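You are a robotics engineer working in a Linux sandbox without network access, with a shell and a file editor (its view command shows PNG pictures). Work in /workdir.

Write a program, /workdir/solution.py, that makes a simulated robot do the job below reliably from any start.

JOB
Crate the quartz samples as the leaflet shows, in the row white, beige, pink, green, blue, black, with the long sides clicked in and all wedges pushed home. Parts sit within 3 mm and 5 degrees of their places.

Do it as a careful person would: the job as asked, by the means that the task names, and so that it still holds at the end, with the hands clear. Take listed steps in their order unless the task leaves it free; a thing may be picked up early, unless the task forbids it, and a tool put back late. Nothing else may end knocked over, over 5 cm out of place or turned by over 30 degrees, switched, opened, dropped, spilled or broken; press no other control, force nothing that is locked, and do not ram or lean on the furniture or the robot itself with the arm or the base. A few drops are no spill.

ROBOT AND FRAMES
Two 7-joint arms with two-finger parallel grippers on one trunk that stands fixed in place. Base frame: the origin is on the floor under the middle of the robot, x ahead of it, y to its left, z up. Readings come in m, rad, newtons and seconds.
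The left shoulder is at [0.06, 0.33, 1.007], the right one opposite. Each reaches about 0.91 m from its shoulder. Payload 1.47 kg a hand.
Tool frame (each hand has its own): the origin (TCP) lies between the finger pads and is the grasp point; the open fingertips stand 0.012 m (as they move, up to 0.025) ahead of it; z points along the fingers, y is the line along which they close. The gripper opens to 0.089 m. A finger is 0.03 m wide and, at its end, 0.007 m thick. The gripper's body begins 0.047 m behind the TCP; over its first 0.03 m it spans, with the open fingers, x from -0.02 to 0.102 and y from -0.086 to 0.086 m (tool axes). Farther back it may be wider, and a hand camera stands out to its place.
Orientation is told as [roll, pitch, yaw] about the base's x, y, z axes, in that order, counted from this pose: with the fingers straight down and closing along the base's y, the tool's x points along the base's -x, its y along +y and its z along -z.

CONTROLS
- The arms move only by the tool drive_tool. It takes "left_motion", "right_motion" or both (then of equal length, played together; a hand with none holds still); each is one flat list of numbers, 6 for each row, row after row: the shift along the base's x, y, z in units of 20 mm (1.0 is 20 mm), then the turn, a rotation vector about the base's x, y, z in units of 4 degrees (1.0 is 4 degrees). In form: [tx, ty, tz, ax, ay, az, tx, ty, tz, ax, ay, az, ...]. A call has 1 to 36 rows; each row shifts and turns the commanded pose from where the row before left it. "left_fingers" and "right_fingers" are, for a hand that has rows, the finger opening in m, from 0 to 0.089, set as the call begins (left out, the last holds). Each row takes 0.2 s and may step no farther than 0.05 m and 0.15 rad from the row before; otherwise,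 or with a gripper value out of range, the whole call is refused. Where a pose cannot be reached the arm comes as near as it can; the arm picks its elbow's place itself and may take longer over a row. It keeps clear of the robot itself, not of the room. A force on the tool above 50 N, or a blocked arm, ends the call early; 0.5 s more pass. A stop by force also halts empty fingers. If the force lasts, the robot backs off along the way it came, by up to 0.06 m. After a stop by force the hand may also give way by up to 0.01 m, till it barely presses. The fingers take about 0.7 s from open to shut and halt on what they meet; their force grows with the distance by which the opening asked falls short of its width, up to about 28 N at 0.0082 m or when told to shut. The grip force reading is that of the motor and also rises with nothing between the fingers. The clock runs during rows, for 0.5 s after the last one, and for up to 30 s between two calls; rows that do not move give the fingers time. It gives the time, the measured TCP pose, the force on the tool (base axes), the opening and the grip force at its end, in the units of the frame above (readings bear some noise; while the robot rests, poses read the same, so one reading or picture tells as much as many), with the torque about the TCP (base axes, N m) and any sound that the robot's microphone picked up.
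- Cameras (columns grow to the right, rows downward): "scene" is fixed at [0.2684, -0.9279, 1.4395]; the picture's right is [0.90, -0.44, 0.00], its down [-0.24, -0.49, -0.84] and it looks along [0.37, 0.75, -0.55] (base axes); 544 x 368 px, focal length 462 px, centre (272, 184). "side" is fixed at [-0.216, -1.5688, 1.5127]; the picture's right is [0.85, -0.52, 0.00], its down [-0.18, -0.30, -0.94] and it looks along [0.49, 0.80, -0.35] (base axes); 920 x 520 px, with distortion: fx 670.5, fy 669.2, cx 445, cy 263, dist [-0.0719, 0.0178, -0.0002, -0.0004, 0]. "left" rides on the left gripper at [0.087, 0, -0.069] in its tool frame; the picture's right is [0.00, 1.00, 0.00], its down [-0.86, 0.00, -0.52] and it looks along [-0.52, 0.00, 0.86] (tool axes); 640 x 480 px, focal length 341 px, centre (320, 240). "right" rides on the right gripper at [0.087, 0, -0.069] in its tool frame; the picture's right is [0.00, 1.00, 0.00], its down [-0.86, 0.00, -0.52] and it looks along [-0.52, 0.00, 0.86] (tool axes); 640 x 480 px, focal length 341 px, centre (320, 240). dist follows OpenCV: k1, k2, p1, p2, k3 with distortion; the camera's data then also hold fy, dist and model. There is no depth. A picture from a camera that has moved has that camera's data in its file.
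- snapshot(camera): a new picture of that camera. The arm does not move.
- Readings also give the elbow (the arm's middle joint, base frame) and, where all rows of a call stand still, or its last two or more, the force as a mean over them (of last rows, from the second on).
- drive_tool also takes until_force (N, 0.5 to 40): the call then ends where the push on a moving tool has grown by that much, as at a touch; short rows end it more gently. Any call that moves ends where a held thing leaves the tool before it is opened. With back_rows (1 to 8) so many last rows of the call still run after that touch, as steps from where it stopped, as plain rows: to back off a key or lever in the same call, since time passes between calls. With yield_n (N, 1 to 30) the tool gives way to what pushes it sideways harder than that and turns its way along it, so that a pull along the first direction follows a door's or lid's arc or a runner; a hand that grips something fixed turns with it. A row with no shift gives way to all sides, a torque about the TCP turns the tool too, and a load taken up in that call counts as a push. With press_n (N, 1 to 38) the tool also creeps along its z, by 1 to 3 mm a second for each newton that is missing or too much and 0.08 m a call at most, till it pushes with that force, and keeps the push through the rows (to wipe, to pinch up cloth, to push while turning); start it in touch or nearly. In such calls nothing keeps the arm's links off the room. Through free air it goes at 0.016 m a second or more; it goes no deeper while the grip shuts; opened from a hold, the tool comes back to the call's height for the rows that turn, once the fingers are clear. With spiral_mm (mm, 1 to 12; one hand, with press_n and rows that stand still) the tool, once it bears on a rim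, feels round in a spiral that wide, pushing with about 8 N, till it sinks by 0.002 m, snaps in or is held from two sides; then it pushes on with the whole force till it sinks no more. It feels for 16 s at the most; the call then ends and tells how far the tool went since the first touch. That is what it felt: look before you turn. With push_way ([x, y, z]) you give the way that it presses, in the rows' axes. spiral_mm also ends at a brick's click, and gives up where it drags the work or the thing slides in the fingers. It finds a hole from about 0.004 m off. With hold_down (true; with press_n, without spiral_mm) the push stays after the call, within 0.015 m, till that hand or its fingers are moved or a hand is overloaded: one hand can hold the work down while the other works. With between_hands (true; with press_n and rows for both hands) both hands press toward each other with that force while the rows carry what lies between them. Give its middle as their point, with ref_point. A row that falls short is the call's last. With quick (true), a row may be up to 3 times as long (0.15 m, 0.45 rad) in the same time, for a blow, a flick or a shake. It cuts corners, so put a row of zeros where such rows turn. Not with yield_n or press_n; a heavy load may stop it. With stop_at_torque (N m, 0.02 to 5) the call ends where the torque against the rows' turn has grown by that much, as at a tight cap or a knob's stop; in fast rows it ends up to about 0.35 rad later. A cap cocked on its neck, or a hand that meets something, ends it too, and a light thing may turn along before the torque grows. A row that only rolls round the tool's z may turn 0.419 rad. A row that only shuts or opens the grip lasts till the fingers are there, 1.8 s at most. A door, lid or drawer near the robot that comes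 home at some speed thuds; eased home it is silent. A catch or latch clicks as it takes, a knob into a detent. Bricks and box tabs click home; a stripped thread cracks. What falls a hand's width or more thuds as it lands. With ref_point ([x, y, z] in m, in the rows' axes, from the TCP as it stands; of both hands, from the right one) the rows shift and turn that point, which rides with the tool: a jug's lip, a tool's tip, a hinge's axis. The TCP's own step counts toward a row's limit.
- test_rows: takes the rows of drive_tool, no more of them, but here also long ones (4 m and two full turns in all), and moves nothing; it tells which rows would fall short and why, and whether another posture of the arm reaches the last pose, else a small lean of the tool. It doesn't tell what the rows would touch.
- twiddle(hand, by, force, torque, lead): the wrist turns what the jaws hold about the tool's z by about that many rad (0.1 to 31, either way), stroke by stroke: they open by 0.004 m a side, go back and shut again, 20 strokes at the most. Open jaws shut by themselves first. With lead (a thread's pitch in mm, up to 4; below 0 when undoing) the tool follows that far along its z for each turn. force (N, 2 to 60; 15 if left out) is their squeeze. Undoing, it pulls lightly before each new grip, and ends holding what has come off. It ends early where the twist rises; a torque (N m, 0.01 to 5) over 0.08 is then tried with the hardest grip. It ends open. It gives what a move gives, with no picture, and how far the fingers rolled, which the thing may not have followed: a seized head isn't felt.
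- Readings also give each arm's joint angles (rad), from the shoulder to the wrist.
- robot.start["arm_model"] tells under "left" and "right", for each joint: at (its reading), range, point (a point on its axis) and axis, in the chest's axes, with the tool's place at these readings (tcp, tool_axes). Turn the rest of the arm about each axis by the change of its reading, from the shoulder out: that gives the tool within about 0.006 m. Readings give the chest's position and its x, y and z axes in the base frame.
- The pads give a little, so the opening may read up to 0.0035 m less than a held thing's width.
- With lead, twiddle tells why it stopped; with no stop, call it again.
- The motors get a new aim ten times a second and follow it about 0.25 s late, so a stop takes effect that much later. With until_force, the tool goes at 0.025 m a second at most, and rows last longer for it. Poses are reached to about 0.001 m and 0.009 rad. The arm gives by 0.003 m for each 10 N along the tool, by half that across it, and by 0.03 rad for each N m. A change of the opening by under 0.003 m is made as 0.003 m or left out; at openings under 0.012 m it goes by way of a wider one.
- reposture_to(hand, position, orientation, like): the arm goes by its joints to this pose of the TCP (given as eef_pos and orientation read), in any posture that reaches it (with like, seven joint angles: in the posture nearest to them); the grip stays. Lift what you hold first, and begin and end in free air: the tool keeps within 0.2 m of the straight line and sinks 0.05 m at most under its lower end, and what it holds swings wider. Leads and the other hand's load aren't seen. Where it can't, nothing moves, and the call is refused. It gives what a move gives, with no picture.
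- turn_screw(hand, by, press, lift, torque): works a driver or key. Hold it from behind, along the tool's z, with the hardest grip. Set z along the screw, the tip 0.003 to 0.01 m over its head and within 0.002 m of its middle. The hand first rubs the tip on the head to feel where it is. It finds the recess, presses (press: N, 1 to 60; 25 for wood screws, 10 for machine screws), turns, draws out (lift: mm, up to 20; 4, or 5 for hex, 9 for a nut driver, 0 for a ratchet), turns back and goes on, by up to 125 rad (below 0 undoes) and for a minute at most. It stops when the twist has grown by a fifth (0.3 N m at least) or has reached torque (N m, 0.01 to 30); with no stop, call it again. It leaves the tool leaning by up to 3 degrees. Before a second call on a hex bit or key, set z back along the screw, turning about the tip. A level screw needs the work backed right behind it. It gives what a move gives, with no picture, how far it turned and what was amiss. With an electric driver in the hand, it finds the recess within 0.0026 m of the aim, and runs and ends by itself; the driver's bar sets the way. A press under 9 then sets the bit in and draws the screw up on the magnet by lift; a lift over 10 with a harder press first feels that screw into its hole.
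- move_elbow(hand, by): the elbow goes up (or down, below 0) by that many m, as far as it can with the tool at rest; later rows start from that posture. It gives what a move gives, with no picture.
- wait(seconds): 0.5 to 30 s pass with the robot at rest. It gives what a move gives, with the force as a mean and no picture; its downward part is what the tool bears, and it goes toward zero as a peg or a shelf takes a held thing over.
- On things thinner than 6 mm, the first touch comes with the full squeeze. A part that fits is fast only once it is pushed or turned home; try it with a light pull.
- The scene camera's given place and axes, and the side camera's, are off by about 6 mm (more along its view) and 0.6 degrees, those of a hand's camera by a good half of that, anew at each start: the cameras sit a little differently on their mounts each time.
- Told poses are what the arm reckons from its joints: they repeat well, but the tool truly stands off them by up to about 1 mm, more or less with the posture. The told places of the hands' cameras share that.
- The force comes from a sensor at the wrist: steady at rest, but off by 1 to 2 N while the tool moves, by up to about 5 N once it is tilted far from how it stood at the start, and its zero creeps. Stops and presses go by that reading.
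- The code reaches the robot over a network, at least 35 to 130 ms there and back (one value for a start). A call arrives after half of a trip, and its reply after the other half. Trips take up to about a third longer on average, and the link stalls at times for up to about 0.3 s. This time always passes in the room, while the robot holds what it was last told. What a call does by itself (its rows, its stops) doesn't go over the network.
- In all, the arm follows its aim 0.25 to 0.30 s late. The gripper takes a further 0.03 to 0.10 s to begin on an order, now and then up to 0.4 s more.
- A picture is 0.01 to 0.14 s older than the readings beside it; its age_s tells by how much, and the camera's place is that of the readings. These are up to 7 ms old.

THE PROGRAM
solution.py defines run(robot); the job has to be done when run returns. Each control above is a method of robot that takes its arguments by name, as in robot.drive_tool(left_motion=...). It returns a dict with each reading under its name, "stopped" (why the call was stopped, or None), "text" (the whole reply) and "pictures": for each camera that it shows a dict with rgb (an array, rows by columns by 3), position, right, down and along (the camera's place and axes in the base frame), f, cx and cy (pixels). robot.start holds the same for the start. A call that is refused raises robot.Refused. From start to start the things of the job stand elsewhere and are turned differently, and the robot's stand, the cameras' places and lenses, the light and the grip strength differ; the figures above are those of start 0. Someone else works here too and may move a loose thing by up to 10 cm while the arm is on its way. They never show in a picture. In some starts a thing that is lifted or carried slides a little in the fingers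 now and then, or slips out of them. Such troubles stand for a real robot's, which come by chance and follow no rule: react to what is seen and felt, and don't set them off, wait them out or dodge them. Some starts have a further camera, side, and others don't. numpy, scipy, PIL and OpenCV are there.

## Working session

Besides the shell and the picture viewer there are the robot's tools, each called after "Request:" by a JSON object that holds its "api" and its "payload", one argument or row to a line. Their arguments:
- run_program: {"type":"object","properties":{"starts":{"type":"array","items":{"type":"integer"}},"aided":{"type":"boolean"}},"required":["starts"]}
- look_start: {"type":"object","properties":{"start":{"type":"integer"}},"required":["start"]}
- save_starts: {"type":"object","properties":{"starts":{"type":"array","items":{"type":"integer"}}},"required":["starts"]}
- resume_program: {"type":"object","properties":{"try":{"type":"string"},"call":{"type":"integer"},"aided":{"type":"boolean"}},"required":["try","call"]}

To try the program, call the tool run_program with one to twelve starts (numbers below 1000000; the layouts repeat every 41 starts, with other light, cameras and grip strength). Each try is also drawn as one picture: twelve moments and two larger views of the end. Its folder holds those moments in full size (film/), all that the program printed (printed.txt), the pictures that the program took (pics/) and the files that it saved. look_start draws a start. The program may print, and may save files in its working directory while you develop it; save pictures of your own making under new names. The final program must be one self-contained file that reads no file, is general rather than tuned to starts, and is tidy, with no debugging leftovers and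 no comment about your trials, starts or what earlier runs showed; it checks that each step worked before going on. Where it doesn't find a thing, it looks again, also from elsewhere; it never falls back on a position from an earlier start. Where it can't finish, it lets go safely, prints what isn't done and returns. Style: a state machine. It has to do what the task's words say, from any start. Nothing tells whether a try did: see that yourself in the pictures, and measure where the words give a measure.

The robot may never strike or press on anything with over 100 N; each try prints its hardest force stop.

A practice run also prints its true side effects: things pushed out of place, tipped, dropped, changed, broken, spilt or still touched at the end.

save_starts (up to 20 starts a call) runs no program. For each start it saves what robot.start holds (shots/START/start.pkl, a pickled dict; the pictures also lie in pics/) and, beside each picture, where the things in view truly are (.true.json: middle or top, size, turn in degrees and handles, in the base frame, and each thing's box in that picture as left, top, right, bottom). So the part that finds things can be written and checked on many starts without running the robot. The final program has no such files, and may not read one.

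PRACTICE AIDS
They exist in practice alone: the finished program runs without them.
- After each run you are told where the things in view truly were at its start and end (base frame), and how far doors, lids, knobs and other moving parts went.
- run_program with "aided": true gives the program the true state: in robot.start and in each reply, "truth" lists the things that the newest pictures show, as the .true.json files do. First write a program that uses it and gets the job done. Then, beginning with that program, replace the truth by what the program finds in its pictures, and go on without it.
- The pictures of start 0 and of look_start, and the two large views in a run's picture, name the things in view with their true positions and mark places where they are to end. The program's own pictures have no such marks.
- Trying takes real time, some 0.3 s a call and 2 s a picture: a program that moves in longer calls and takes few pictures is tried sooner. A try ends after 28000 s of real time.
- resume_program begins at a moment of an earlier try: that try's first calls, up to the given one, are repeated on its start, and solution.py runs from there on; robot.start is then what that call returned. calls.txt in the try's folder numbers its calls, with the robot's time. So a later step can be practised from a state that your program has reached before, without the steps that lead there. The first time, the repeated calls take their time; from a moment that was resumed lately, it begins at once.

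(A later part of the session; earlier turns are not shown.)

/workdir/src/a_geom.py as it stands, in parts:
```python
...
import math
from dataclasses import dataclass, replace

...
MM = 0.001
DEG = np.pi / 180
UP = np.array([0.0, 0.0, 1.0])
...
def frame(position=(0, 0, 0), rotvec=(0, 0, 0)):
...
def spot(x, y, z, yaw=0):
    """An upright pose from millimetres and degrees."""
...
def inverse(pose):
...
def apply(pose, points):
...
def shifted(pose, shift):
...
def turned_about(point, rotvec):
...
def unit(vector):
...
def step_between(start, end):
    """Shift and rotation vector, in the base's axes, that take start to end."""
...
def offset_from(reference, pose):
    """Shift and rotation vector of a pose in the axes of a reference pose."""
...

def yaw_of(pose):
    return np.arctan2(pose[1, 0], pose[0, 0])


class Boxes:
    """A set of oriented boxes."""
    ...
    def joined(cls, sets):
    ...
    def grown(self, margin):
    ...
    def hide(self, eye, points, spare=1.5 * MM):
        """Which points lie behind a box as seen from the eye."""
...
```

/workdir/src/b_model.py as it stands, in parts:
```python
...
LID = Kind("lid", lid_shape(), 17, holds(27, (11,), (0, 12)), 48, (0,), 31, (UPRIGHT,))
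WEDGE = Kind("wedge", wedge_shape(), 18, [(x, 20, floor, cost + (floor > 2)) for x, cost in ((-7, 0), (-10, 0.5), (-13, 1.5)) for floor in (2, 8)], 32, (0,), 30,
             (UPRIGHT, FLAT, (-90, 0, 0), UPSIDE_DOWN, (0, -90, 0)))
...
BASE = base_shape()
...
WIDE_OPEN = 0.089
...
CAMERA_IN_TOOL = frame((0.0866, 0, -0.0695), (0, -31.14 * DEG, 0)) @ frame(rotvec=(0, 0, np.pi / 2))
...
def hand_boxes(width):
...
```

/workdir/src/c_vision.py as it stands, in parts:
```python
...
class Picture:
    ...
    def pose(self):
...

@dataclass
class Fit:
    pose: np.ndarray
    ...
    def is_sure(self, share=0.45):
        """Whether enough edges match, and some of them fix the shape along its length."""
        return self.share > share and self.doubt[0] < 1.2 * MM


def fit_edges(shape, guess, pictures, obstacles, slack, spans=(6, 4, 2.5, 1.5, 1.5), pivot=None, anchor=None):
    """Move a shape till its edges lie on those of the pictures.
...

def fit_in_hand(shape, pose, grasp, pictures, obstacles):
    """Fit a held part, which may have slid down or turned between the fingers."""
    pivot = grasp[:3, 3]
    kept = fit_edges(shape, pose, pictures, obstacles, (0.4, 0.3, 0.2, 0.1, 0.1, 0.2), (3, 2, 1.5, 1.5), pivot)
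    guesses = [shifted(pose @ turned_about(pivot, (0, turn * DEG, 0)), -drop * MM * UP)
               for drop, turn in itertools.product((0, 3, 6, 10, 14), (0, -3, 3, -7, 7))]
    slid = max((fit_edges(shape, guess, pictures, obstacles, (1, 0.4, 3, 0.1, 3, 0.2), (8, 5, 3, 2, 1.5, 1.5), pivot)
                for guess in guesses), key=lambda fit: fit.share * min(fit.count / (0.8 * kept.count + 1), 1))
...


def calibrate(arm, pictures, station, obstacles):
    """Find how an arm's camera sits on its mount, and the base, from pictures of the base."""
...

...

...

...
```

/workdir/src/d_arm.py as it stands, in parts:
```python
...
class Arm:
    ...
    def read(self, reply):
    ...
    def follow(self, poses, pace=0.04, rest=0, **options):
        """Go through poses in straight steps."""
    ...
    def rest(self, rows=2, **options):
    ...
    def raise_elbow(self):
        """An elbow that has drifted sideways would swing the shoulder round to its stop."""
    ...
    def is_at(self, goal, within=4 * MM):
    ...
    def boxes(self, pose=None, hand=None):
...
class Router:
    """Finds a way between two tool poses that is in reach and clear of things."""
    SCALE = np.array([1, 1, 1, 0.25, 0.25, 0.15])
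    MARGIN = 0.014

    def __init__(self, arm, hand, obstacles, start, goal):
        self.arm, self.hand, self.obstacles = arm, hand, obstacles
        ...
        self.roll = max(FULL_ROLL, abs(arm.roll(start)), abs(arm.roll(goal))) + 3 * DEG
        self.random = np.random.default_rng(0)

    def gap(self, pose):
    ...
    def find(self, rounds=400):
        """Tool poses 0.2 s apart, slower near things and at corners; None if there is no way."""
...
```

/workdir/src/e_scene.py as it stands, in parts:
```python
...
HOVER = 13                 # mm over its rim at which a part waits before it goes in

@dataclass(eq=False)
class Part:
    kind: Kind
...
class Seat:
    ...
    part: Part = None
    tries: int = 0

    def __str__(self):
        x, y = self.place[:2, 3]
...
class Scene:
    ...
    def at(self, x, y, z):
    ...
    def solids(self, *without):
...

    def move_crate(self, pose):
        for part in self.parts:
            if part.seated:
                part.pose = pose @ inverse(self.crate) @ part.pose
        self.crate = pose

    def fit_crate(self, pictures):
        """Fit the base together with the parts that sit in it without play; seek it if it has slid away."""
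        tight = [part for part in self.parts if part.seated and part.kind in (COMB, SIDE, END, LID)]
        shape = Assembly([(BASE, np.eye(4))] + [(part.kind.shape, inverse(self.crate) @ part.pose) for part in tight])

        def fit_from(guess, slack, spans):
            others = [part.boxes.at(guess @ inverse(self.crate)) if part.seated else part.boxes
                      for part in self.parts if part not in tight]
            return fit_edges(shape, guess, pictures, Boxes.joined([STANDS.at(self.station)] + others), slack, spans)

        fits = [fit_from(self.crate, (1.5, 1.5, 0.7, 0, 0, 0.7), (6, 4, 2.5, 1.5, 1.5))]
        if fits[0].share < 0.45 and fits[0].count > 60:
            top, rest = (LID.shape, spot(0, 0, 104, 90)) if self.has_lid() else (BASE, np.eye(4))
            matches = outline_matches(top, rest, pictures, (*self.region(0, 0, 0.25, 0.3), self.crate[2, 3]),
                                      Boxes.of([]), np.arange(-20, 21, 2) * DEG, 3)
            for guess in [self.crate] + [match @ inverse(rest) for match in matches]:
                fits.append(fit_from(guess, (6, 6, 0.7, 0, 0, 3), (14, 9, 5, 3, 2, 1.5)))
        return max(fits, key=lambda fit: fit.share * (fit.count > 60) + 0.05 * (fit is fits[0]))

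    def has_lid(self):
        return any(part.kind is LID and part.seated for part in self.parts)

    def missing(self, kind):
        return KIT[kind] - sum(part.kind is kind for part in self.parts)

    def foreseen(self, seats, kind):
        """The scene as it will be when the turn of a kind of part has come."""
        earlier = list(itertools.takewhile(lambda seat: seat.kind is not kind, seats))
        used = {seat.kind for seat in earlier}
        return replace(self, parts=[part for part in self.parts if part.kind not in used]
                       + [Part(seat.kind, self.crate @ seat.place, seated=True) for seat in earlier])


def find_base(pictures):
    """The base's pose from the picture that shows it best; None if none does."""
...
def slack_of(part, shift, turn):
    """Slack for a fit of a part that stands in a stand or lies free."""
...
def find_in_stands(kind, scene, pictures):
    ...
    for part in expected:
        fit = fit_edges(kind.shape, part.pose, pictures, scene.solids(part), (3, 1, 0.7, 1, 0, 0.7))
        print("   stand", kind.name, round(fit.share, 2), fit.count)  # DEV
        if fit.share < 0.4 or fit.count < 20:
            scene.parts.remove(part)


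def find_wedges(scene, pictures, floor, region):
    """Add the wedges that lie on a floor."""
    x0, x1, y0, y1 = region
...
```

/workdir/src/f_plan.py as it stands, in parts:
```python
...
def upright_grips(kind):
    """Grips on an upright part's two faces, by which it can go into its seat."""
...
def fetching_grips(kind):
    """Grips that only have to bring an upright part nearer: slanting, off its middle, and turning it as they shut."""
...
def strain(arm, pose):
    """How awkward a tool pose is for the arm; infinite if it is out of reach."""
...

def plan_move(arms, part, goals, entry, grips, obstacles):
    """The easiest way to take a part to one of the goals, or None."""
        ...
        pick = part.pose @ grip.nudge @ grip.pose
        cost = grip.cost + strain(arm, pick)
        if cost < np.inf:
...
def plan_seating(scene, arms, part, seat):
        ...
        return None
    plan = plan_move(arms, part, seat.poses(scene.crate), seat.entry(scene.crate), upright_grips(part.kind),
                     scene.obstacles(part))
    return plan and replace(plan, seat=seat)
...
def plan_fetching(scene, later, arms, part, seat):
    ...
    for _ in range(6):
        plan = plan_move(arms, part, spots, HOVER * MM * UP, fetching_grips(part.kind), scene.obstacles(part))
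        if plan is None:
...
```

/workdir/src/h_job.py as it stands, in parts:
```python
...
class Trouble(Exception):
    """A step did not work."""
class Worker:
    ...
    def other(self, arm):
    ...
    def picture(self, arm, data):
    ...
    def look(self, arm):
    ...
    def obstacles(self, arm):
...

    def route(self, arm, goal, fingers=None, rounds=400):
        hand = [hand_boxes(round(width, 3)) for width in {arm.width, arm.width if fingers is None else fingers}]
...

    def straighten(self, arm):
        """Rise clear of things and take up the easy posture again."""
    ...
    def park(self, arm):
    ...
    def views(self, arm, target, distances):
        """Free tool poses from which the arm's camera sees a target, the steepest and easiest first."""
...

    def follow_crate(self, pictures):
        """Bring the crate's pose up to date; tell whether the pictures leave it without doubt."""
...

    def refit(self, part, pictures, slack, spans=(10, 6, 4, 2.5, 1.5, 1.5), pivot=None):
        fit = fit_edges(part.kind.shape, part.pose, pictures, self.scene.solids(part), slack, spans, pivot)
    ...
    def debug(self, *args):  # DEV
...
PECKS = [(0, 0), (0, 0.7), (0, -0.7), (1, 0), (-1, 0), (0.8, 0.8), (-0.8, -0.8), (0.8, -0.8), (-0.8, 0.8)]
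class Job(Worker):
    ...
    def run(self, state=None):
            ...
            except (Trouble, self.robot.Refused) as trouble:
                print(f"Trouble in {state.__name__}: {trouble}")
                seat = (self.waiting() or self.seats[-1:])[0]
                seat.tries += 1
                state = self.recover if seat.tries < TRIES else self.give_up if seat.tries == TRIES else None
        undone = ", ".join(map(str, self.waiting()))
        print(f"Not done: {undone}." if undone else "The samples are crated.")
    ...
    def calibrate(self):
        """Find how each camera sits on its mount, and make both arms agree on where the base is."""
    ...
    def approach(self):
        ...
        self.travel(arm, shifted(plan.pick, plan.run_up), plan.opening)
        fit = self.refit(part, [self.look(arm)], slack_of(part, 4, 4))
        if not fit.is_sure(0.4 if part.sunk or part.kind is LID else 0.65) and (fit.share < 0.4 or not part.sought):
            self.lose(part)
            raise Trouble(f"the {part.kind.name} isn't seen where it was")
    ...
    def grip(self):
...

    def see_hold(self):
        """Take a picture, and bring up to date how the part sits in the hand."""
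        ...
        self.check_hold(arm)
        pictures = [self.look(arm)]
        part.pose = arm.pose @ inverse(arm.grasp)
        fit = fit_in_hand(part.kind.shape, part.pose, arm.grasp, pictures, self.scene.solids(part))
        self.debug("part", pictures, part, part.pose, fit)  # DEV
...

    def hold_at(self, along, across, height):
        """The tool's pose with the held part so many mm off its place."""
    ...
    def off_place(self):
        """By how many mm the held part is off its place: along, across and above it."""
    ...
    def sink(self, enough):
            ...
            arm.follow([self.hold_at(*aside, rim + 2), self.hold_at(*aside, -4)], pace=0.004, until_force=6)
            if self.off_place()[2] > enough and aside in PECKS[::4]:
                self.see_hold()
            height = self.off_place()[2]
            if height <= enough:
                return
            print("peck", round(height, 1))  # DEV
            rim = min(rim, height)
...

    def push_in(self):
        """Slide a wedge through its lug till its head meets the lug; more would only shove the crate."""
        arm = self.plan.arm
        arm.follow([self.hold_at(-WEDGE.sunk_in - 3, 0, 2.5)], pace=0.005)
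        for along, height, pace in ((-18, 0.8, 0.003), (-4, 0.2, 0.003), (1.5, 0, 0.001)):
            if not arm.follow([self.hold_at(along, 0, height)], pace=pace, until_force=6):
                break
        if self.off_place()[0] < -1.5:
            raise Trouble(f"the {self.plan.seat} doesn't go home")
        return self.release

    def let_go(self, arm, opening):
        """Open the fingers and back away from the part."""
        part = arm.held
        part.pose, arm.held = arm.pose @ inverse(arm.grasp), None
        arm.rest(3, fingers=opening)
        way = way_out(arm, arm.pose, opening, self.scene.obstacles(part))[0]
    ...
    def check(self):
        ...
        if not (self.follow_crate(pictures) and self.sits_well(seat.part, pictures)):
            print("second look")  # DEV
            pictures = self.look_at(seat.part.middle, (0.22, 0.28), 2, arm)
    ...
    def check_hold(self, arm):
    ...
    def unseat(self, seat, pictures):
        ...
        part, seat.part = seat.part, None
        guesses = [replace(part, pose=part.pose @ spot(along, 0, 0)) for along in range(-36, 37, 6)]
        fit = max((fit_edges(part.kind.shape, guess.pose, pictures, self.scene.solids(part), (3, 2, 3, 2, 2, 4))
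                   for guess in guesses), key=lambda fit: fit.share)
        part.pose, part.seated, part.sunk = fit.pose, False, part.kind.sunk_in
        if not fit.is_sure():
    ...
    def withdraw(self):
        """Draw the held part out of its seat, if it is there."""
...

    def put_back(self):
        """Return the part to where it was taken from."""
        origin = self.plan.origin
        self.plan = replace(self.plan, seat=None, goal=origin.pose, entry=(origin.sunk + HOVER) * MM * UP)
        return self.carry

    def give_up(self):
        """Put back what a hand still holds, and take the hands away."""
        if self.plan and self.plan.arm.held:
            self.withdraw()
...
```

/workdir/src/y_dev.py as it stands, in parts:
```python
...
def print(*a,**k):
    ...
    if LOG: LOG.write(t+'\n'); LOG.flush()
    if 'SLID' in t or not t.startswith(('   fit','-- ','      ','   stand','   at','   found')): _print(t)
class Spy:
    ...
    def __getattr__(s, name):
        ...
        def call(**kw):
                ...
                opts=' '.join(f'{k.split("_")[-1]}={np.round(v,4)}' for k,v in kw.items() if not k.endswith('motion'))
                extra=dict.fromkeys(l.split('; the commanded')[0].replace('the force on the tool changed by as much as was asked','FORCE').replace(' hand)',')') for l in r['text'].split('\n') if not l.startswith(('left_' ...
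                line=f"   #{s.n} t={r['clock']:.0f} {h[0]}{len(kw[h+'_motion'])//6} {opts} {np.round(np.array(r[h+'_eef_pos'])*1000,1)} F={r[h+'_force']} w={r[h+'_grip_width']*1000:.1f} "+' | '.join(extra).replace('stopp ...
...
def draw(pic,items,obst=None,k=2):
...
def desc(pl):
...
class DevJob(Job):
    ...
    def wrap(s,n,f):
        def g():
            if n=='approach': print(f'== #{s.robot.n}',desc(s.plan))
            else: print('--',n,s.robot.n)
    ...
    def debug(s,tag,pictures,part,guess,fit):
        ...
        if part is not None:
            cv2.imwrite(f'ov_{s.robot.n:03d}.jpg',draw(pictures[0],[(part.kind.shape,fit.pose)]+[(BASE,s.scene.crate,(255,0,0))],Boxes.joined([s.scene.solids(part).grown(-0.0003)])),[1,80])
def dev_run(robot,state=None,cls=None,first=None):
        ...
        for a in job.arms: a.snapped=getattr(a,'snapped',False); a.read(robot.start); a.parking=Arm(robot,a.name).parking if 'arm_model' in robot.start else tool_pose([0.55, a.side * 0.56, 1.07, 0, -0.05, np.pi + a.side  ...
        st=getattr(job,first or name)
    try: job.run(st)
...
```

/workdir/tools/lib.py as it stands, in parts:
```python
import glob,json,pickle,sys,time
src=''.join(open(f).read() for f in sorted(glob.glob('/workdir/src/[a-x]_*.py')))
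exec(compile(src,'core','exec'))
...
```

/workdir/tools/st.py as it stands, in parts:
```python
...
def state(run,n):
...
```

View /tmp/a.png

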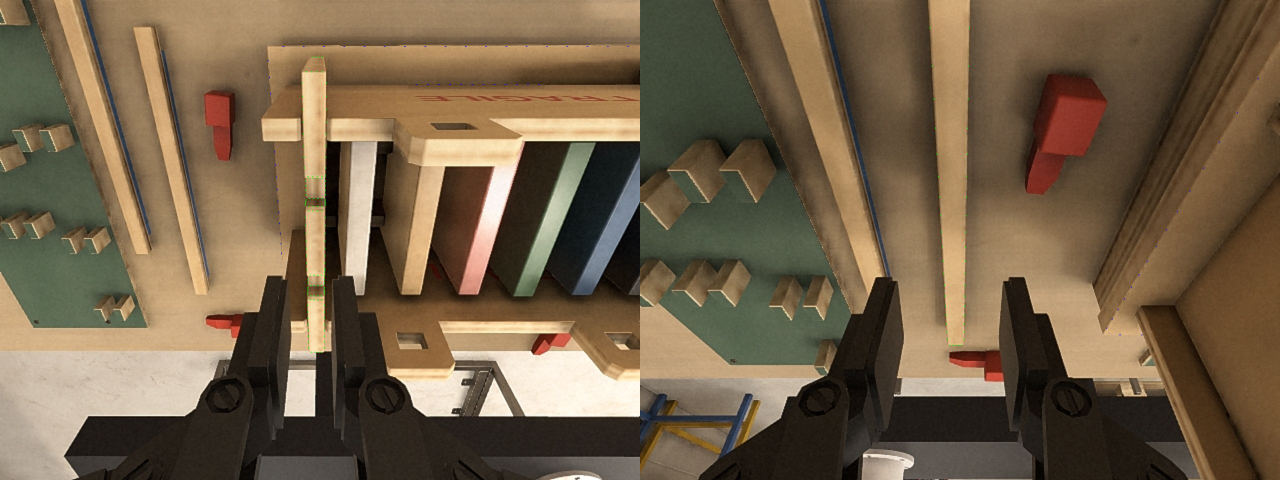

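```bash
cd /workdir && cat > tools/ed.py <<'E'
def sub(path, old, new, count=1):
    path='/workdir/src/'+path
    s=open(path).read(); assert s.count(old)>=1,(path,old); open(path,'w').write(s.replace(old,new,count))
def between(path, first, last, new):
    path='/workdir/src/'+path
    s=open(path).read(); a=s.index(first); b=s.index(last,a); open(path,'w').write(s[:a]+new+s[b:])
A,B,C,D,E_,F,H,Y='a_geom.py b_model.py c_vision.py d_arm.py e_scene.py f_plan.py h_job.py y_dev.py'.split()
E
python3 - <<'E'
exec(open('/workdir/tools/ed.py').read())
sub(C,'self.doubt[0] < 1.2 * MM','self.doubt[0] < 2.6 * MM')
between(C,'def fit_in_hand','def calibrate(arm','''def fit_along(shape, guess, pictures, obstacles, slack):
    """Fit a shape that may have slid some way along its length."""
    return max((fit_edges(shape, guess @ spot(along, 0, 0), pictures, obstacles, slack) for along in range(-48, 49, 4)),
               key=lambda fit: fit.share)


def fit_in_hand(shape, pose, grasp, pictures, obstacles):
    """Two fits of a held part: as it was gripped, and as it may have slid down or turned between the fingers."""
    pivot = grasp[:3, 3]
    kept = fit_edges(shape, pose, pictures, obstacles, (0.4, 0.3, 0.2, 0.1, 0.1, 0.2), (3, 2, 1.5, 1.5), pivot)
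    guesses = [shifted(pose @ turned_about(pivot, (0, turn * DEG, 0)), -drop * MM * UP)
               for drop, turn in itertools.product((0, 3, 6, 10, 14), (0, -3, 3, -7, 7, -12, 12))]
    slid = max((fit_edges(shape, guess, pictures, obstacles, (2, 0.4, 3, 0.1, 3, 0.2), (8, 5, 3, 2, 1.5, 1.5), pivot)
                for guess in guesses), key=lambda fit: fit.share * min(fit.count / (0.8 * kept.count + 1), 1))
    print("   fit hand", len(pictures), round(kept.share, 2), kept.count, "slid", round(slid.share, 2), slid.count, np.round(offset_from(pose @ frame(pivot), slid.pose @ frame(pivot)) / np.repeat([MM, DEG], 3), 1)[[0, 1, 2, 4]], "ACROSS" * (len(pictures) > 1))  # DEV
    return kept, slid


''')
sub(D,'        self.random = np.random.default_rng(0)\n','')
sub(D,'    MARGIN = 0.014\n','    MARGIN = 0.014\n    random = np.random.default_rng(0)\n')
sub(E_,'from_placeholder','') if False else None
sub(A,'from dataclasses import dataclass, replace','from dataclasses import dataclass, field, replace')
sub(E_,'''    tries: int = 0
''','''    tries: int = 0
    failed_grips: list = field(default_factory=list)
''')
sub(E_,'''        fit = fit_edges(kind.shape, part.pose, pictures, scene.solids(part), (3, 1, 0.7, 1, 0, 0.7))
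        print("   stand", kind.name, round(fit.share, 2), fit.count)  # DEV
        if fit.share < 0.4 or fit.count < 20:
            scene.parts.remove(part)
''','''        fit = fit_edges(kind.shape, part.pose, pictures, scene.solids(part), (3, 1, 0.7, 1, 0, 0.7))
        if fit.share < 0.5:
            fit = fit_along(kind.shape, part.pose, pictures, scene.solids(part), (3, 1, 0.7, 1, 0, 0.7))
            part.pose = fit.pose
        print("   stand", kind.name, round(fit.share, 2), fit.count)  # DEV
        if fit.share < 0.42 or fit.count < 20:
            scene.parts.remove(part)
''')
sub(F,'@dataclass\nclass Grip:','@dataclass(eq=False)\nclass Grip:')
sub(F,'def plan_move(arms, part, goals, entry, grips, obstacles):','def plan_move(arms, part, goals, entry, grips, failed_grips, obstacles):')
sub(F,'cost = grip.cost + strain(arm, pick)','cost = grip.cost + 1.5 * failed_grips.count(grip) + strain(arm, pick)')
sub(F,'''upright_grips(part.kind),
                     scene.obstacles(part))''','''upright_grips(part.kind),
                     seat.failed_grips, scene.obstacles(part))''')
sub(F,'fetching_grips(part.kind), scene.obstacles(part))','fetching_grips(part.kind), seat.failed_grips,\n                         scene.obstacles(part))')
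between(H,'    def route(self','    def straighten','''    def route(self, arm, goal, width, rounds=400):
        hand = [hand_boxes(round(width, 3))] + ([arm.held.kind.shape.boxes.at(inverse(arm.grasp))] if arm.held else [])
        return Router(arm, Boxes.joined(hand), self.obstacles(arm), arm.pose, goal).find(rounds)

    def travel(self, arm, goal, fingers=None):
        """Go to a pose; the fingers narrow before the hand leaves, and widen when it has arrived."""
        arm.raise_elbow()
        narrow = fingers is not None and fingers < arm.width - 3 * MM
        poses = self.route(arm, goal, fingers if narrow else arm.width)
        if poses is None:
            raise Trouble("there is no free way")
        if not arm.follow([arm.pose] * 2 * narrow + poses, rest=1, fingers=fingers if narrow else None):
            raise Trouble(f"stopped on the way: {arm.stopped}")
        arm.fell_short = not arm.is_at(goal, 6 * MM)
        if arm.fell_short:
            raise Trouble("the arm fell short")
        if fingers is not None and fingers > arm.width + 2 * MM:
            arm.rest(2, fingers=fingers)

''')
between(H,'    def follow_crate','    def refit(','''    def look_across(self, holder):
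        """A picture, face on, of what one hand holds, by the other hand; none if that can't get there."""
        arm, part = self.other(holder), holder.held
        points, screens = apply(part.pose, part.kind.shape.points), Boxes.joined([self.scene.solids(part), holder.boxes()])

        def worth(view):
            eye = (view @ CAMERA_IN_TOOL)[:3, 3]
            facing = min(abs(unit(eye - part.middle) @ part.pose[:3, 1]), 0.8)
            return facing * np.mean(~screens.hide(eye, points)) / np.linalg.norm(eye - part.middle) ** 0.5

        for view in sorted(self.views(arm, part.middle, (0.22, 0.28, 0.35)), key=worth, reverse=True)[:6]:
            if self.route(arm, view, arm.width, 30):
                self.travel(arm, view, WIDE_OPEN)
                return [self.look(arm)]
        return []

    def move_crate(self, pose):
        self.scene.move_crate(pose)

    def follow_crate(self, pictures):
        """Bring the crate's pose up to date; tell whether the pictures leave it without doubt."""
        fit = self.scene.fit_crate(pictures)
        self.debug("crate", pictures, None, self.scene.crate, fit)  # DEV
        if fit.count > 60 and fit.share > 0.42:
            self.move_crate(fit.pose)
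        return fit.count <= 60 or fit.share > 0.42

    def line_up(self, picture):
        """Take out the small difference between the hands' cameras, so that a picture agrees on where the crate is."""
        fit = self.scene.fit_crate([picture])
        self.debug("crate across", [picture], None, self.scene.crate, fit)  # DEV
        if fit.count > 60 and fit.share > 0.42:
            if distance_between(fit.pose, self.scene.crate) < 3.5 * MM:
                picture.told = self.scene.crate @ inverse(fit.pose) @ picture.told
            else:
                self.move_crate(fit.pose)

''')
sub(A,'def yaw_of(','''def distance_between(first, second):
    """How far two poses are apart, counting a degree as a millimetre."""
    return np.linalg.norm(offset_from(first, second) * np.repeat([1, MM / DEG], 3))


def yaw_of(''')
sub(H,'''                seat.tries += 1
''','''                seat.tries += 1
                seat.failed_grips += [self.plan.grip] if self.plan else []
''')
sub(H,'''        if not fit.is_sure(0.4 if part.sunk or part.kind is LID else 0.65) and (fit.share < 0.4 or not part.sought):
''','''        if part.sunk and fit.share < 0.6:
            fit = fit_along(part.kind.shape, part.pose, pictures, self.scene.solids(part), slack_of(part, 3, 3))
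        if not fit.is_sure(0.45 if part.sunk or part.kind is LID else 0.65) and (fit.share < 0.4 or not part.sought):
''')
sub(H,'''        fit = self.refit(part, [self.look(arm)], slack_of(part, 4, 4))
''','''        pictures = [self.look(arm)]
        fit = self.refit(part, pictures, slack_of(part, 4, 4))
''')
between(H,'    def see_hold','    def hold_at','''    def move_crate(self, pose):
        if self.plan and self.plan.seat:
            change = pose @ inverse(self.scene.crate)
            self.plan.goal, self.plan.entry = change @ self.plan.goal, change[:3, :3] @ self.plan.entry
        super().move_crate(pose)

    def see_hold(self, in_doubt=False):
        """Look where the crate is and how the part sits in the hand.

        A hand's own camera sees its part edge on; if that may have slid, the other hand has a look.
        """
        arm, part = self.plan.arm, self.plan.part
        self.check_hold(arm)
        pictures = [self.look(arm)]
        part.pose = arm.pose @ inverse(arm.grasp)
        self.follow_crate(pictures)

        def fits(margin):
            kept, slid = fit_in_hand(part.kind.shape, part.pose, arm.grasp, pictures, self.scene.solids(part))
            apart = distance_between(kept.pose @ arm.grasp, slid.pose @ arm.grasp)
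            return (slid, True) if apart > margin and slid.share > kept.share + 0.06 else (kept, False)

        fit, has_slid = fits(1.8 * MM)
        in_doubt = in_doubt or globals().get("ALWAYS")  # DEV
        if in_doubt or has_slid or fit.share < 0.4:
            pictures = self.look_across(arm) + pictures
            if len(pictures) == 1:
                return
            self.line_up(pictures[0])
            fit, has_slid = fits(0.8 * MM)
            print("   SLID" if has_slid else "      kept")  # DEV
        self.debug("part", pictures, part, part.pose, fit)  # DEV
        if fit.share > 0.4:
            part.pose, arm.grasp = fit.pose, inverse(fit.pose) @ arm.pose

    def carry(self):
        """Bring the part before its place."""
        plan = self.plan
        self.travel(plan.arm, shifted(plan.goal, plan.entry) @ plan.arm.grasp)
        if not plan.seat:
            return self.put_down
        self.see_hold()
        if np.linalg.norm(step_between(plan.part.pose, shifted(plan.goal, plan.entry))[0]) > 15 * MM:
            return self.carry
        return self.push_in if plan.part.kind is WEDGE else self.lower

''')
sub(H,'''            if self.off_place()[2] > enough and aside in PECKS[::4]:
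                self.see_hold()
''','''            if self.off_place()[2] > enough and aside in PECKS[::6]:
                self.see_hold(in_doubt=True)
''')
between(H,'    def push_in','    def let_go','''    def push_in(self):
        """Slide a wedge through its lug till its head meets the lug; more would only shove the crate."""
        arm = self.plan.arm
        for _ in range(3):
            arm.follow([self.hold_at(-WEDGE.sunk_in - 3, 0, 2.5)], pace=0.005)
            for along, height, pace in ((-18, 0.8, 0.003), (-4, 0.2, 0.003), (3.5, 0, 0.001)):
                if not arm.follow([self.hold_at(along, 0, height)], pace=pace, until_force=6):
                    break
            if abs(self.off_place()[0]) > 1.5:
                self.see_hold(in_doubt=True)
            if self.off_place()[0] > -1.5:
                return self.release
            self.withdraw()
        raise Trouble(f"the {self.plan.seat} doesn't go home")

''')
between(H,'        guesses = [replace(part, pose=part.pose @ spot(along','        part.pose, part.seated, part.sunk = fit','''        fit = fit_along(part.kind.shape, part.pose, pictures, self.scene.solids(part), (3, 2, 3, 2, 2, 4))
''')
sub(H,'''        origin = self.plan.origin
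''','''        origin = self.plan.origin
        if self.plan.seat:
            self.see_hold(in_doubt=True)
''')
sub(Y,"'joints allow' not in l)","'joints allow' not in l and 'stops so far' not in l)")
sub(Y,"if 'SLID' in t or not","if 'SLID' in t or 'ACROSS' in t or not")
sub(Y,"        st=getattr(job,first or name)","        for x in job.seats: x.failed_grips=[]\n        st=getattr(job,first or name)")
sub(Y,"draw(pictures[0],[(part.kind.shape,fit.pose)]+[(BASE,s.scene.crate,(255,0,0))],Boxes.joined([s.scene.solids(part).grown(-0.0003)]))","draw(pictures[0],[(part.kind.shape,fit.pose)]+[(BASE,s.scene.crate,(255,0,0))],Boxes.joined([s.scene.solids(part).grown(-0.0003)]))")
E
echo 'ALWAYS=True
def run(robot):
    dev_run(robot,globals().get("STATE"),first=globals().get("FIRST"))' > src/z_always.py
tools/build.sh z_always 020_start12 182; grep -n "^==" runs/020_start29/log.txt | sed -n 9,14p
```

```text
2101 solution.py
281:== #161 blue sample: right tilt8 lean0 tw0 x-1 z78 open36 cost0.3
307:== #175 black sample: right tilt0 lean0 tw0 x-0 z76 open36 cost0.1
334:== #190 far long side: left tilt40 lean0 tw0 x-8 z127 open33 cost5.3
367:== #208 near long side: left tilt16 lean0 tw0 x6 z127 open33 cost0.7
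399:== #225 right end: left tilt32 lean0 tw0 x-7 z117 open33 cost3.2
447:== #248 left end: left tilt8 lean0 tw0 x-2 z115 open33 cost1.0resume at 182 choose
```

```bash
cd /workdir && python3 - <<'E'
exec(open('/workdir/tools/ed.py').read())
sub(H,'''                return [self.look(arm)]
        return []''','''                picture = self.look(arm)
                self.park(arm)
                return [picture]
        return []''')
between(H,'    def put_back','    def give_up','''    def put_back(self):
        """Return the part to where it was taken from."""
        plan = self.plan
        self.plan = replace(plan, seat=None, goal=plan.origin.pose, entry=(plan.origin.sunk + HOVER) * MM * UP)
        if plan.seat:
            self.see_hold(in_doubt=True)
        return self.carry

''')
E
tools/build.sh z_always 020_start29 175
```

```text
2103 solution.pyresume at 175 choose
```

Request:
{"api": "resume_program", "payload": {
  "try": "020_start29",
  "call": 175
}}

```text
start 29: the program ran to its end; ended at 953 s after 257 calls; force stops 0; side effects: none; picture: runs/021_start29/film.png
truly, at the start (base frame, m): notched comb middle [0.5, -0.03, 0.766], turned -90.0 degrees; short crate end middle [0.562, 0.28, 0.798], turned 0.0 degrees; padded batten middle [0.81, 0.17, 0.747], turned 179.0 degrees; notched comb middle [0.544, -0.03, 0.766], turned -90.0 degrees; short crate end middle [0.738, 0.28, 0.798], turned 0.0 degrees; padded batten middle [0.791, 0.231, 0.747], turned 9.0 degrees; white quartz sample middle [0.675, -0.245, 0.786], turned -90.0 degrees; beige quartz sample middle [0.525, -0.245, 0.786], turned -90.0 degrees; pink quartz sample middle [0.775, -0.245, 0.786], turned -90.0 degrees; green quartz sample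 middle [0.575, -0.245, 0.786], turned -90.0 degrees; blue quartz sample middle [0.725, -0.245, 0.786], turned -90.0 degrees; black quartz sample middle [0.625, -0.245, 0.786], turned -90.0 degrees; slotted crate lid middle [0.65, -0.422, 0.753], turned 9.0 degrees; red crate wedge middle [0.886, 0.037, 0.75], turned -133.0 degrees; red crate wedge middle [0.509, 0.112, 0.75], turned -19.0 degrees; red crate wedge middle [0.546, -0.16, 0.75], turned -80.0 degrees
truly, at the end (base frame, m): notched comb middle [0.649, -0.03, 0.785], turned -90.0 degrees; short crate end middle [0.675, 0.075, 0.828], turned 0.0 degrees; padded batten middle [0.702, -0.03, 0.872], turned 90.0 degrees; notched comb middle [0.701, -0.03, 0.785], turned -90.0 degrees; short crate end middle [0.676, -0.134, 0.828], turned 0.0 degrees; padded batten middle [0.649, -0.03, 0.872], turned -90.0 degrees; white quartz sample middle [0.675, 0.053, 0.824], turned 180.0 degrees; beige quartz sample middle [0.676, 0.02, 0.824], turned -180.0 degrees; pink quartz sample middle [0.676, -0.013, 0.824], turned 180.0 degrees; green quartz sample middle [0.676, -0.047, 0.824], turned -180.0 degrees; blue quartz sample middle [0.676, -0.079, 0.824], turned -180.0 degrees; black quartz sample middle [0.676, -0.112, 0.824], turned 0.0 degrees; slotted crate lid middle [0.675, -0.029, 0.894], turned 91.0 degrees; red crate wedge middle [0.729, -0.085, 0.899], turned 90.0 degrees; red crate wedge middle [0.62, 0.025, 0.899], turned -89.0 degrees; red crate wedge middle [0.729, 0.025, 0.899], turned 90.0 degrees
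== #175 black sample: right tilt0 lean0 tw0 x-0 z76 open36 cost0.1
   fit hand 2 0.44 106 slid 0.53 107 [-0.   0.   1.   0.5] ACROSS
   SLID
== #195 far long side: left tilt40 lean0 tw0 x-8 z127 open33 cost5.3
   fit hand 2 0.65 414 slid 0.66 411 [ 0.2 -0.   0.1  0.1] ACROSS
   fit hand 2 0.63 391 slid 0.63 391 [-0.2 -0.  -0.4 -0. ] ACROSS
peck 9.3
   #219 t=468 l6 n=16 n=2 way=[ 0  0 -1] [728.1 -21.  892. ] F=[-0.7, -0.4, 13.2] w=9.1 heard: snap
== #223 near long side: left tilt16 lean0 tw0 x6 z127 open33 cost0.7
   fit hand 2 0.61 463 slid 0.64 468 [ 0.3  0.1 -0.7 -0. ] ACROSS
   #243 t=523 l6 n=16 n=2 way=[ 0  0 -1] [621.  -35.5 893.5] F=[-0.2, 0.3, 13.1] w=9.1 heard: snap
== #247 right end: left tilt32 lean0 tw0 x-7 z117 open33 cost3.2
   fit hand 2 0.67 309 slid 0.67 308 [ 0.5  0.1  0.2 -0.1] ACROSS
== #265 left end: left tilt8 lean0 tw0 x-2 z115 open33 cost1.0
   fit hand 2 0.62 318 slid 0.65 319 [ 0.2 -0.1  0.4  0.2] ACROSS
== #284 far batten: left tilt32 lean0 tw0 x-6 z30 open36 cost3.2
   fit hand 2 0.58 125 slid 0.64 124 [-0.3 -0.2  0.7  0.2] ACROSS
   fit hand 2 0.3 124 slid 0.63 123 [-0.9  0.2  1.2 -0.3] ACROSS
   SLID
peck 7.0
== #308 near batten: left tilt24 lean0 tw0 x15 z30 open36 cost1.8
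   fit hand 2 0.37 108 slid 0.61 108 [0.1 0.1 1.3 0.1] ACROSS
   SLID
== #326 lid: right tilt16 lean0 tw0 x-4 z38 open41 cost0.9
   fit hand 2 0.65 429 slid 0.65 429 [ 0.1  0.6 -0.5 -0.1] ACROSS
== #345 far right wedge: right tilt-24 lean0 tw0 x-5 z36 open42 cost3.4
   fit hand 2 0.56 129 slid 0.56 129 [ 0.   0.4 -0.5 -0.3] ACROSS
== #364 far left wedge: left tilt-32 lean0 tw0 x-1 z36 open42 cost3.1
   fit hand 2 0.5 115 slid 0.57 113 [ 0.6 -0.1  0.7  0. ] ACROSS
== #385 near right wedge: left tilt8 lean0 tw0 x-9 z28 open42 cost1.3
   fit hand 2 0.58 87 slid 0.61 87 [ 0.6  0.  -0.4 -0.3] ACROSS
== #405 near left wedge: left tilt8 lean0 tw0 x-9 z28 open42 cost0.6
   fit hand 2 0.63 152 slid 0.68 133 [ 0.2 -0.1 -0.1  1.1] ACROSS
The samples are crated.
real 597.6812045574188
```

```bash
cd /workdir && sed -i 's/fit, has_slid = fits(0.8 \* MM)/fit, has_slid = fits(1.3 * MM)/' src/h_job.py && python3 - <<'E'
exec(open('/workdir/tools/ed.py').read())
sub(Y,"if 'SLID' in t or 'ACROSS' in t or not t.startswith(('   fit',","if 'SLID' in t or 'ACROSS' in t or (t.startswith('==') and 'fetch' in t) or not 'heard: snap' in t and not t.startswith(('==','   fit',")
sub(Y,"            if n=='approach': print(","            if n=='approach': s.robot.doing=desc(s.plan).split(':')[0]; print(")
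sub(H,'print("peck", round(height, 1))  # DEV','print("peck", self.robot.n, self.plan.seat, round(height, 1))  # DEV')
sub(H,'print("second look")  # DEV','print("second look", self.robot.n, seat)  # DEV')
sub(H,'print("   SLID" if has_slid else "      kept")  # DEV','print("   SLID" if has_slid else "      kept", self.robot.n, self.plan.seat)  # DEV')
sub(H,'''                print(f"Trouble in {state.__name__}: {trouble}")
''','''                print(f"Trouble in {state.__name__}: {trouble}")
                print("   ^", self.robot.n)  # DEV
''')
E
tools/build.sh z_run
```

```text
2102 solution.py
```

Request:
{"api": "run_program", "payload": {
  "starts": [12,0,38,8]
}}

```text
start 12: the program ran to its end; ended at 558 s after 287 calls; force stops 0; side effects: cr comb1 is still touched; picture: runs/022_start12/film.png
truly, at the start (base frame, m): notched comb middle [0.45, -0.03, 0.766], turned -90.0 degrees; short crate end middle [0.512, 0.28, 0.798], turned 0.0 degrees; padded batten middle [0.651, 0.236, 0.747], turned 0.0 degrees; notched comb middle [0.494, -0.03, 0.766], turned -90.0 degrees; short crate end middle [0.688, 0.28, 0.798], turned 0.0 degrees; padded batten middle [0.844, 0.078, 0.747], turned -66.0 degrees; white quartz sample middle [0.625, -0.245, 0.786], turned -90.0 degrees; beige quartz sample middle [0.475, -0.245, 0.786], turned -90.0 degrees; pink quartz sample middle [0.725, -0.245, 0.786], turned -90.0 degrees; green quartz sample middle [0.525, -0.245, 0.786], turned -90.0 degrees; blue quartz sample middle [0.675, -0.245, 0.786], turned -90.0 degrees; black quartz sample middle [0.575, -0.245, 0.786], turned -90.0 degrees; slotted crate lid middle [0.643, -0.427, 0.753], turned -166.0 degrees; red crate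 wedge middle [0.443, 0.171, 0.75], turned -2.0 degrees; red crate wedge middle [0.672, 0.406, 0.75], turned -85.0 degrees; red crate wedge middle [0.649, 0.148, 0.75], turned 83.0 degrees
truly, at the end (base frame, m): notched comb middle [0.45, -0.03, 0.766], turned -90.0 degrees; short crate end middle [0.512, 0.28, 0.798], turned 0.0 degrees; padded batten middle [0.651, 0.236, 0.747], turned 0.0 degrees; notched comb middle [0.491, -0.03, 0.782], turned -90.0 degrees; short crate end middle [0.688, 0.28, 0.798], turned 0.0 degrees; padded batten middle [0.605, 0.19, 0.747], turned 0.0 degrees; white quartz sample middle [0.625, -0.245, 0.786], turned -90.0 degrees; beige quartz sample middle [0.475, -0.245, 0.786], turned -90.0 degrees; pink quartz sample middle [0.725, -0.245, 0.786], turned -90.0 degrees; green quartz sample middle [0.525, -0.245, 0.786], turned -90.0 degrees; blue quartz sample middle [0.675, -0.245, 0.786], turned -90.0 degrees; black quartz sample middle [0.575, -0.245, 0.786], turned -90.0 degrees; slotted crate lid middle [0.643, -0.427, 0.753], turned -166.0 degrees; red crate wedge middle [0.443, 0.171, 0.75], turned -2.0 degrees; red crate wedge middle [0.672, 0.406, 0.75], turned -85.0 degrees; red crate wedge middle [0.649, 0.148, 0.75], turned 83.0 degrees
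t go in
   ^ 106
   fit hand 2 0.5 522 slid 0.52 521 [-0.2  0.1  0.4 -0.1] ACROSS
   fit hand 2 0.34 382 slid 0.35 388 [-1.2 -0.5 -1.2  0.2] ACROSS
peck 122 None 15.6
peck 124 None 15.5
peck 126 None 15.6
peck 128 None 15.5
peck 130 None 15.4
peck 132 None 15.6
   fit hand 2 0.3 380 slid 0.31 383 [ 0.3 -0.4 -0.5  0.3] ACROSS
peck 138 None 15.4
peck 140 None 15.4
peck 142 None 15.3
Trouble in put_down: the comb doesn't go in
   ^ 142
   fit hand 2 0.31 379 slid 0.31 383 [ 0.  -0.3 -0.4  0.1] ACROSS
peck 151 None 15.2
peck 153 None 15.4
peck 155 None 15.1
peck 157 None 15.4
peck 159 None 15.2
peck 161 None 15.2
   fit hand 2 0.31 377 slid 0.31 376 [ 0.2 -0.3 -0.2  0.1] ACROSS
peck 167 None 14.8
peck 169 None 14.8
peck 171 None 15.0
Trouble in put_down: the comb doesn't go in
   ^ 171
   fit hand 2 0.3 380 slid 0.31 381 [ 0.  -0.5  0.   0.1] ACROSS
peck 180 None 14.8
peck 182 None 15.0
peck 184 None 14.5
peck 186 None 14.9
peck 188 None 14.8
peck 190 None 14.8
   fit hand 2 0.24 379 slid 0.28 375 [-0.1 -0.7  0.7  0.4] ACROSS
peck 196 None 14.6
peck 198 None 14.6
peck 200 None 15.1
Trouble in put_down: the comb doesn't go in
   ^ 200
   fit hand 2 0.29 381 slid 0.31 375 [-1.4 -0.7 -0.6  0.3] ACROSS
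peck 209 None 14.5
peck 211 None 14.9
peck 213 None 14.4
peck 215 None 14.6
peck 217 None 14.3
peck 219 None 14.8
   fit hand 2 0.25 384 slid 0.28 386 [-0.2 -0.5  0.5  0.3] ACROSS
peck 225 None 14.2
peck 227 None 14.2
peck 229 None 14.5
Trouble in put_down: the comb doesn't go in
   ^ 229
   fit hand 2 0.29 374 slid 0.33 381 [-0.1 -0.4  0.6  0.2] ACROSS
peck 238 None 14.3
peck 240 None 14.4
peck 242 None 14.1
peck 244 None 14.5
peck 246 None 14.2
peck 248 None 14.4
   fit hand 2 0.29 381 slid 0.35 386 [-1.5 -0.5 -0.   0.2] ACROSS
peck 254 None 14.2
peck 256 None 14.1
peck 258 None 14.5
Trouble in put_down: the comb doesn't go in
   ^ 258
   fit hand 2 0.26 382 slid 0.32 384 [-0.2 -0.6  1.   0.2] ACROSS
peck 267 None 13.9
peck 269 None 14.2
peck 271 None 13.9
peck 273 None 14.2
peck 275 None 14.1
peck 277 None 14.5
   fit hand 2 0.22 382 slid 0.29 387 [-0.3 -0.6  0.8  0.3] ACROSS
peck 283 None 13.8
peck 285 None 13.9
peck 287 None 14.0
Trouble in give_up: the comb doesn't go in
   ^ 287
Not done: far comb, near comb, white sample, beige sample, pink sample, green sample, blue sample, black sample, far long side, near long side, right end, left end, far batten, near batten, lid, far right wedge, far left wedge, near right wedge, near left wedge.
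real 649.673273563385

start 0: the program ran to its end; ended at 573 s after 227 calls; force stops 0; side effects: none; picture: runs/022_start0/film.png
truly, at the start (base frame, m): notched comb middle [0.5, -0.03, 0.766], turned -90.0 degrees; short crate end middle [0.562, 0.28, 0.798], turned 0.0 degrees; padded batten middle [0.695, 0.234, 0.747], turned -2.0 degrees; notched comb middle [0.544, -0.03, 0.766], turned -90.0 degrees; short crate end middle [0.738, 0.28, 0.798], turned 0.0 degrees; padded batten middle [0.657, 0.16, 0.747], turned -7.0 degrees; white quartz sample middle [0.675, -0.245, 0.786], turned -90.0 degrees; beige quartz sample middle [0.525, -0.245, 0.786], turned -90.0 degrees; pink quartz sample middle [0.775, -0.245, 0.786], turned -90.0 degrees; green quartz sample middle [0.575, -0.245, 0.786], turned -90.0 degrees; blue quartz sample middle [0.725, -0.245, 0.786], turned -90.0 degrees; black quartz sample middle [0.625, -0.245, 0.786], turned -90.0 degrees; slotted crate lid middle [0.716, -0.453, 0.753], turned 109.0 degrees; red crate wedge middle [0.863, 0.032, 0.75], turned 137.0 degrees; red crate wedge middle [0.507, 0.124, 0.75], turned 173.0 degrees; red crate wedge middle [0.702, 0.486, 0.75], turned 31.0 degrees
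truly, at the end (base frame, m): notched comb middle [0.649, -0.029, 0.786], turned -90.0 degrees; short crate end middle [0.562, 0.28, 0.798], turned 0.0 degrees; padded batten middle [0.695, 0.234, 0.747], turned -2.0 degrees; notched comb middle [0.702, -0.03, 0.786], turned -90.0 degrees; short crate end middle [0.738, 0.28, 0.798], turned 0.0 degrees; padded batten middle [0.657, 0.16, 0.747], turned -7.0 degrees; white quartz sample middle [0.675, -0.245, 0.786], turned -90.0 degrees; beige quartz sample middle [0.525, -0.245, 0.786], turned -90.0 degrees; pink quartz sample middle [0.775, -0.245, 0.786], turned -90.0 degrees; green quartz sample middle [0.575, -0.245, 0.786], turned -90.0 degrees; blue quartz sample middle [0.725, -0.245, 0.786], turned -90.0 degrees; black quartz sample middle [0.625, -0.245, 0.786], turned -90.0 degrees; slotted crate lid middle [0.716, -0.453, 0.753], turned 109.0 degrees; red crate wedge middle [0.609, 0.444, 0.75], turned 90.0 degrees; red crate wedge middle [0.507, 0.124, 0.75], turned 173.0 degrees; red crate wedge middle [0.522, -0.362, 0.75], turned 90.0 degrees
== #37 fetch wedge: left tilt0 lean0 tw0 x-0 z35 open46 cost3.9
Trouble in approach: the wedge isn't seen where it was
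   ^ 41
== #49 fetch wedge: right tilt0 lean0 tw-15 x-0 z35 open55 cost4.7
== #62 fetch wedge: left tilt0 lean50 tw15 x0 z37 open55 cost7.7
   fit hand 2 0.23 484 slid 0.54 496 [ 0.8  0.1 -7.5  0.5] ACROSS
   SLID 111 near comb
   #120 t=298 l36  [ 381.9  166.3 1052.4] F=[0.2, 0.1, 0.0] w=88.9 row 24 (right): the held thing left the tool
Trouble in lower: stopped on the way: stopped in row 24 (right hand): the held thing left the tool; the commanded pose is now the measured one
   ^ 120
Trouble in put_back: the comb has left the fingers
   ^ 121
Not done: near comb, white sample, beige sample, pink sample, green sample, blue sample, black sample, far long side, near long side, right end, left end, far batten, near batten, lid, far right wedge, far left wedge, near right wedge, near left wedge.
real 565.8769843578339

start 38: the program ran to its end; ended at 792 s after 333 calls; force stops 0; side effects: none; picture: runs/022_start38/film.png
truly, at the start (base frame, m): notched comb middle [0.5, -0.03, 0.766], turned -90.0 degrees; short crate end middle [0.562, 0.28, 0.798], turned 0.0 degrees; padded batten middle [0.778, 0.239, 0.747], turned 2.0 degrees; notched comb middle [0.544, -0.03, 0.766], turned -90.0 degrees; short crate end middle [0.738, 0.28, 0.798], turned 0.0 degrees; padded batten middle [0.849, 0.175, 0.747], turned 15.0 degrees; white quartz sample middle [0.675, -0.245, 0.786], turned -90.0 degrees; beige quartz sample middle [0.525, -0.245, 0.786], turned -90.0 degrees; pink quartz sample middle [0.775, -0.245, 0.786], turned -90.0 degrees; green quartz sample middle [0.575, -0.245, 0.786], turned -90.0 degrees; blue quartz sample middle [0.725, -0.245, 0.786], turned -90.0 degrees; black quartz sample middle [0.625, -0.245, 0.786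], turned -90.0 degrees; slotted crate lid middle [0.624, -0.481, 0.753], turned 163.0 degrees; red crate wedge middle [0.86, 0.015, 0.75], turned -39.0 degrees; red crate wedge middle [0.502, 0.158, 0.75], turned -51.0 degrees; red crate wedge middle [0.526, 0.222, 0.75], turned -42.0 degrees
truly, at the end (base frame, m): notched comb middle [0.649, -0.03, 0.785], turned -90.0 degrees; short crate end middle [0.562, 0.28, 0.798], turned 0.0 degrees; padded batten middle [0.778, 0.239, 0.747], turned 2.0 degrees; notched comb middle [0.701, -0.03, 0.785], turned -90.0 degrees; short crate end middle [0.738, 0.28, 0.798], turned 0.0 degrees; padded batten middle [0.686, 0.19, 0.747], turned 0.0 degrees; white quartz sample middle [0.676, 0.053, 0.824], turned 180.0 degrees; beige quartz sample middle [0.677, 0.02, 0.824], turned 180.0 degrees; pink quartz sample middle [0.675, -0.013, 0.824], turned 180.0 degrees; green quartz sample middle [0.674, -0.046, 0.824], turned 180.0 degrees; blue quartz sample middle [0.675, -0.079, 0.824], turned -180.0 degrees; black quartz sample middle [0.678, -0.112, 0.824], turned 0.0 degrees; slotted crate lid middle [0.624, -0.481, 0.753], turned 163.0 degrees; red crate wedge middle [0.63, 0.456, 0.75], turned 2.0 degrees; red crate wedge middle [0.502, 0.158, 0.75], turned -51.0 degrees; red crate wedge middle [0.526, 0.222, 0.75], turned -42.0 degrees
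== #37 fetch batten: left tilt30 lean0 tw0 x-44 z35 open36 cost5.0
== #52 fetch wedge: left tilt-0 lean-50 tw15 x0 z37 open55 cost7.2
   fit hand 2 0.41 80 slid 0.58 83 [ 0.4 -0.1 -0.6 -0.5] ACROSS
   fit hand 2 0.22 98 slid 0.53 96 [ 0.6  0.  -6.7 -1.7] ACROSS
   SLID 160 green sample
   fit hand 2 0.44 107 slid 0.51 107 [ 0.6 -0.3  0.8 -1.5] ACROSS
   SLID 194 black sample
second look 200 black sample
   fit hand 2 0.64 403 slid 0.66 403 [-0.5 -0.  -0.4 -0. ] ACROSS
Trouble in approach: the long side isn't seen where it was
   ^ 233
Not done: near long side, right end, left end, far batten, near batten, lid, far right wedge, far left wedge, near right wedge, near left wedge.
real 817.5421574115753

start 8: the program ran to its end; ended at 846 s after 395 calls; force stops 0; side effects: none; picture: runs/022_start8/film.png
truly, at the start (base frame, m): notched comb middle [0.35, 0.02, 0.766], turned -90.0 degrees; short crate end middle [0.412, 0.33, 0.798], turned 0.0 degrees; padded batten middle [0.575, 0.249, 0.747], turned 1.0 degrees; notched comb middle [0.394, 0.02, 0.766], turned -90.0 degrees; short crate end middle [0.588, 0.33, 0.798], turned 0.0 degrees; padded batten middle [0.548, 0.201, 0.747], turned -178.0 degrees; white quartz sample middle [0.525, -0.195, 0.786], turned -90.0 degrees; beige quartz sample middle [0.375, -0.195, 0.786], turned -90.0 degrees; pink quartz sample middle [0.625, -0.195, 0.786], turned -90.0 degrees; green quartz sample middle [0.425, -0.195, 0.786], turned -90.0 degrees; blue quartz sample middle [0.575, -0.195, 0.786], turned -90.0 degrees; black quartz sample middle [0.475, -0.195, 0.786], turned -90.0 degrees; slotted crate lid middle [0.494, -0.399, 0.753], turned 35.0 degrees; red crate wedge middle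 [0.392, 0.259, 0.75], turned -87.0 degrees; red crate wedge middle [0.375, 0.147, 0.75], turned -89.0 degrees; red crate wedge middle [0.361, 0.205, 0.75], turned -4.0 degrees
truly, at the end (base frame, m): notched comb middle [0.499, 0.02, 0.785], turned -90.0 degrees; short crate end middle [0.525, 0.124, 0.828], turned 0.0 degrees; padded batten middle [0.499, 0.019, 0.872], turned -90.0 degrees; notched comb middle [0.551, 0.02, 0.785], turned -90.0 degrees; short crate end middle [0.525, -0.085, 0.828], turned 0.0 degrees; padded batten middle [0.551, 0.019, 0.872], turned 90.0 degrees; white quartz sample middle [0.525, 0.102, 0.824], turned 0.0 degrees; beige quartz sample middle [0.526, 0.069, 0.824], turned 0.0 degrees; pink quartz sample middle [0.525, 0.036, 0.824], turned 0.0 degrees; green quartz sample middle [0.526, 0.003, 0.824], turned 0.0 degrees; blue quartz sample middle [0.525, -0.03, 0.824], turned 0.0 degrees; black quartz sample middle [0.525, -0.063, 0.824], turned 0.0 degrees; slotted crate lid middle [0.526, 0.02, 0.894], turned 90.0 degrees; red crate wedge middle [0.471, -0.034, 0.899], turned -90.0 degrees; red crate wedge middle [0.579, -0.035, 0.899], turned 90.0 degrees; red crate wedge middle [0.471, 0.075, 0.899], turned -90.0 degrees
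   fit hand 2 0.58 343 slid 0.61 342 [-0.2  0.   0.6  0.1] ACROSS
peck 54 far comb 8.3
peck 56 far comb 8.4
   fit hand 2 0.5 101 slid 0.58 102 [1.  0.1 0.8 0.4] ACROSS
   fit hand 2 0.59 305 slid 0.6 301 [1.  0.4 0.6 0.3] ACROSS
peck 211 near long side 9.5
Trouble in grip: the fingers didn't shut on the wedge
   ^ 303
   fit hand 2 0.51 103 slid 0.58 104 [ 2.4 -0.1  0.2  0.2] ACROSS
   SLID 327 far right wedge
   fit hand 2 0.45 115 slid 0.53 116 [ 1.2  0.  -0.1  0.8] ACROSS
The samples are crated.
real 951.8138909339905
```

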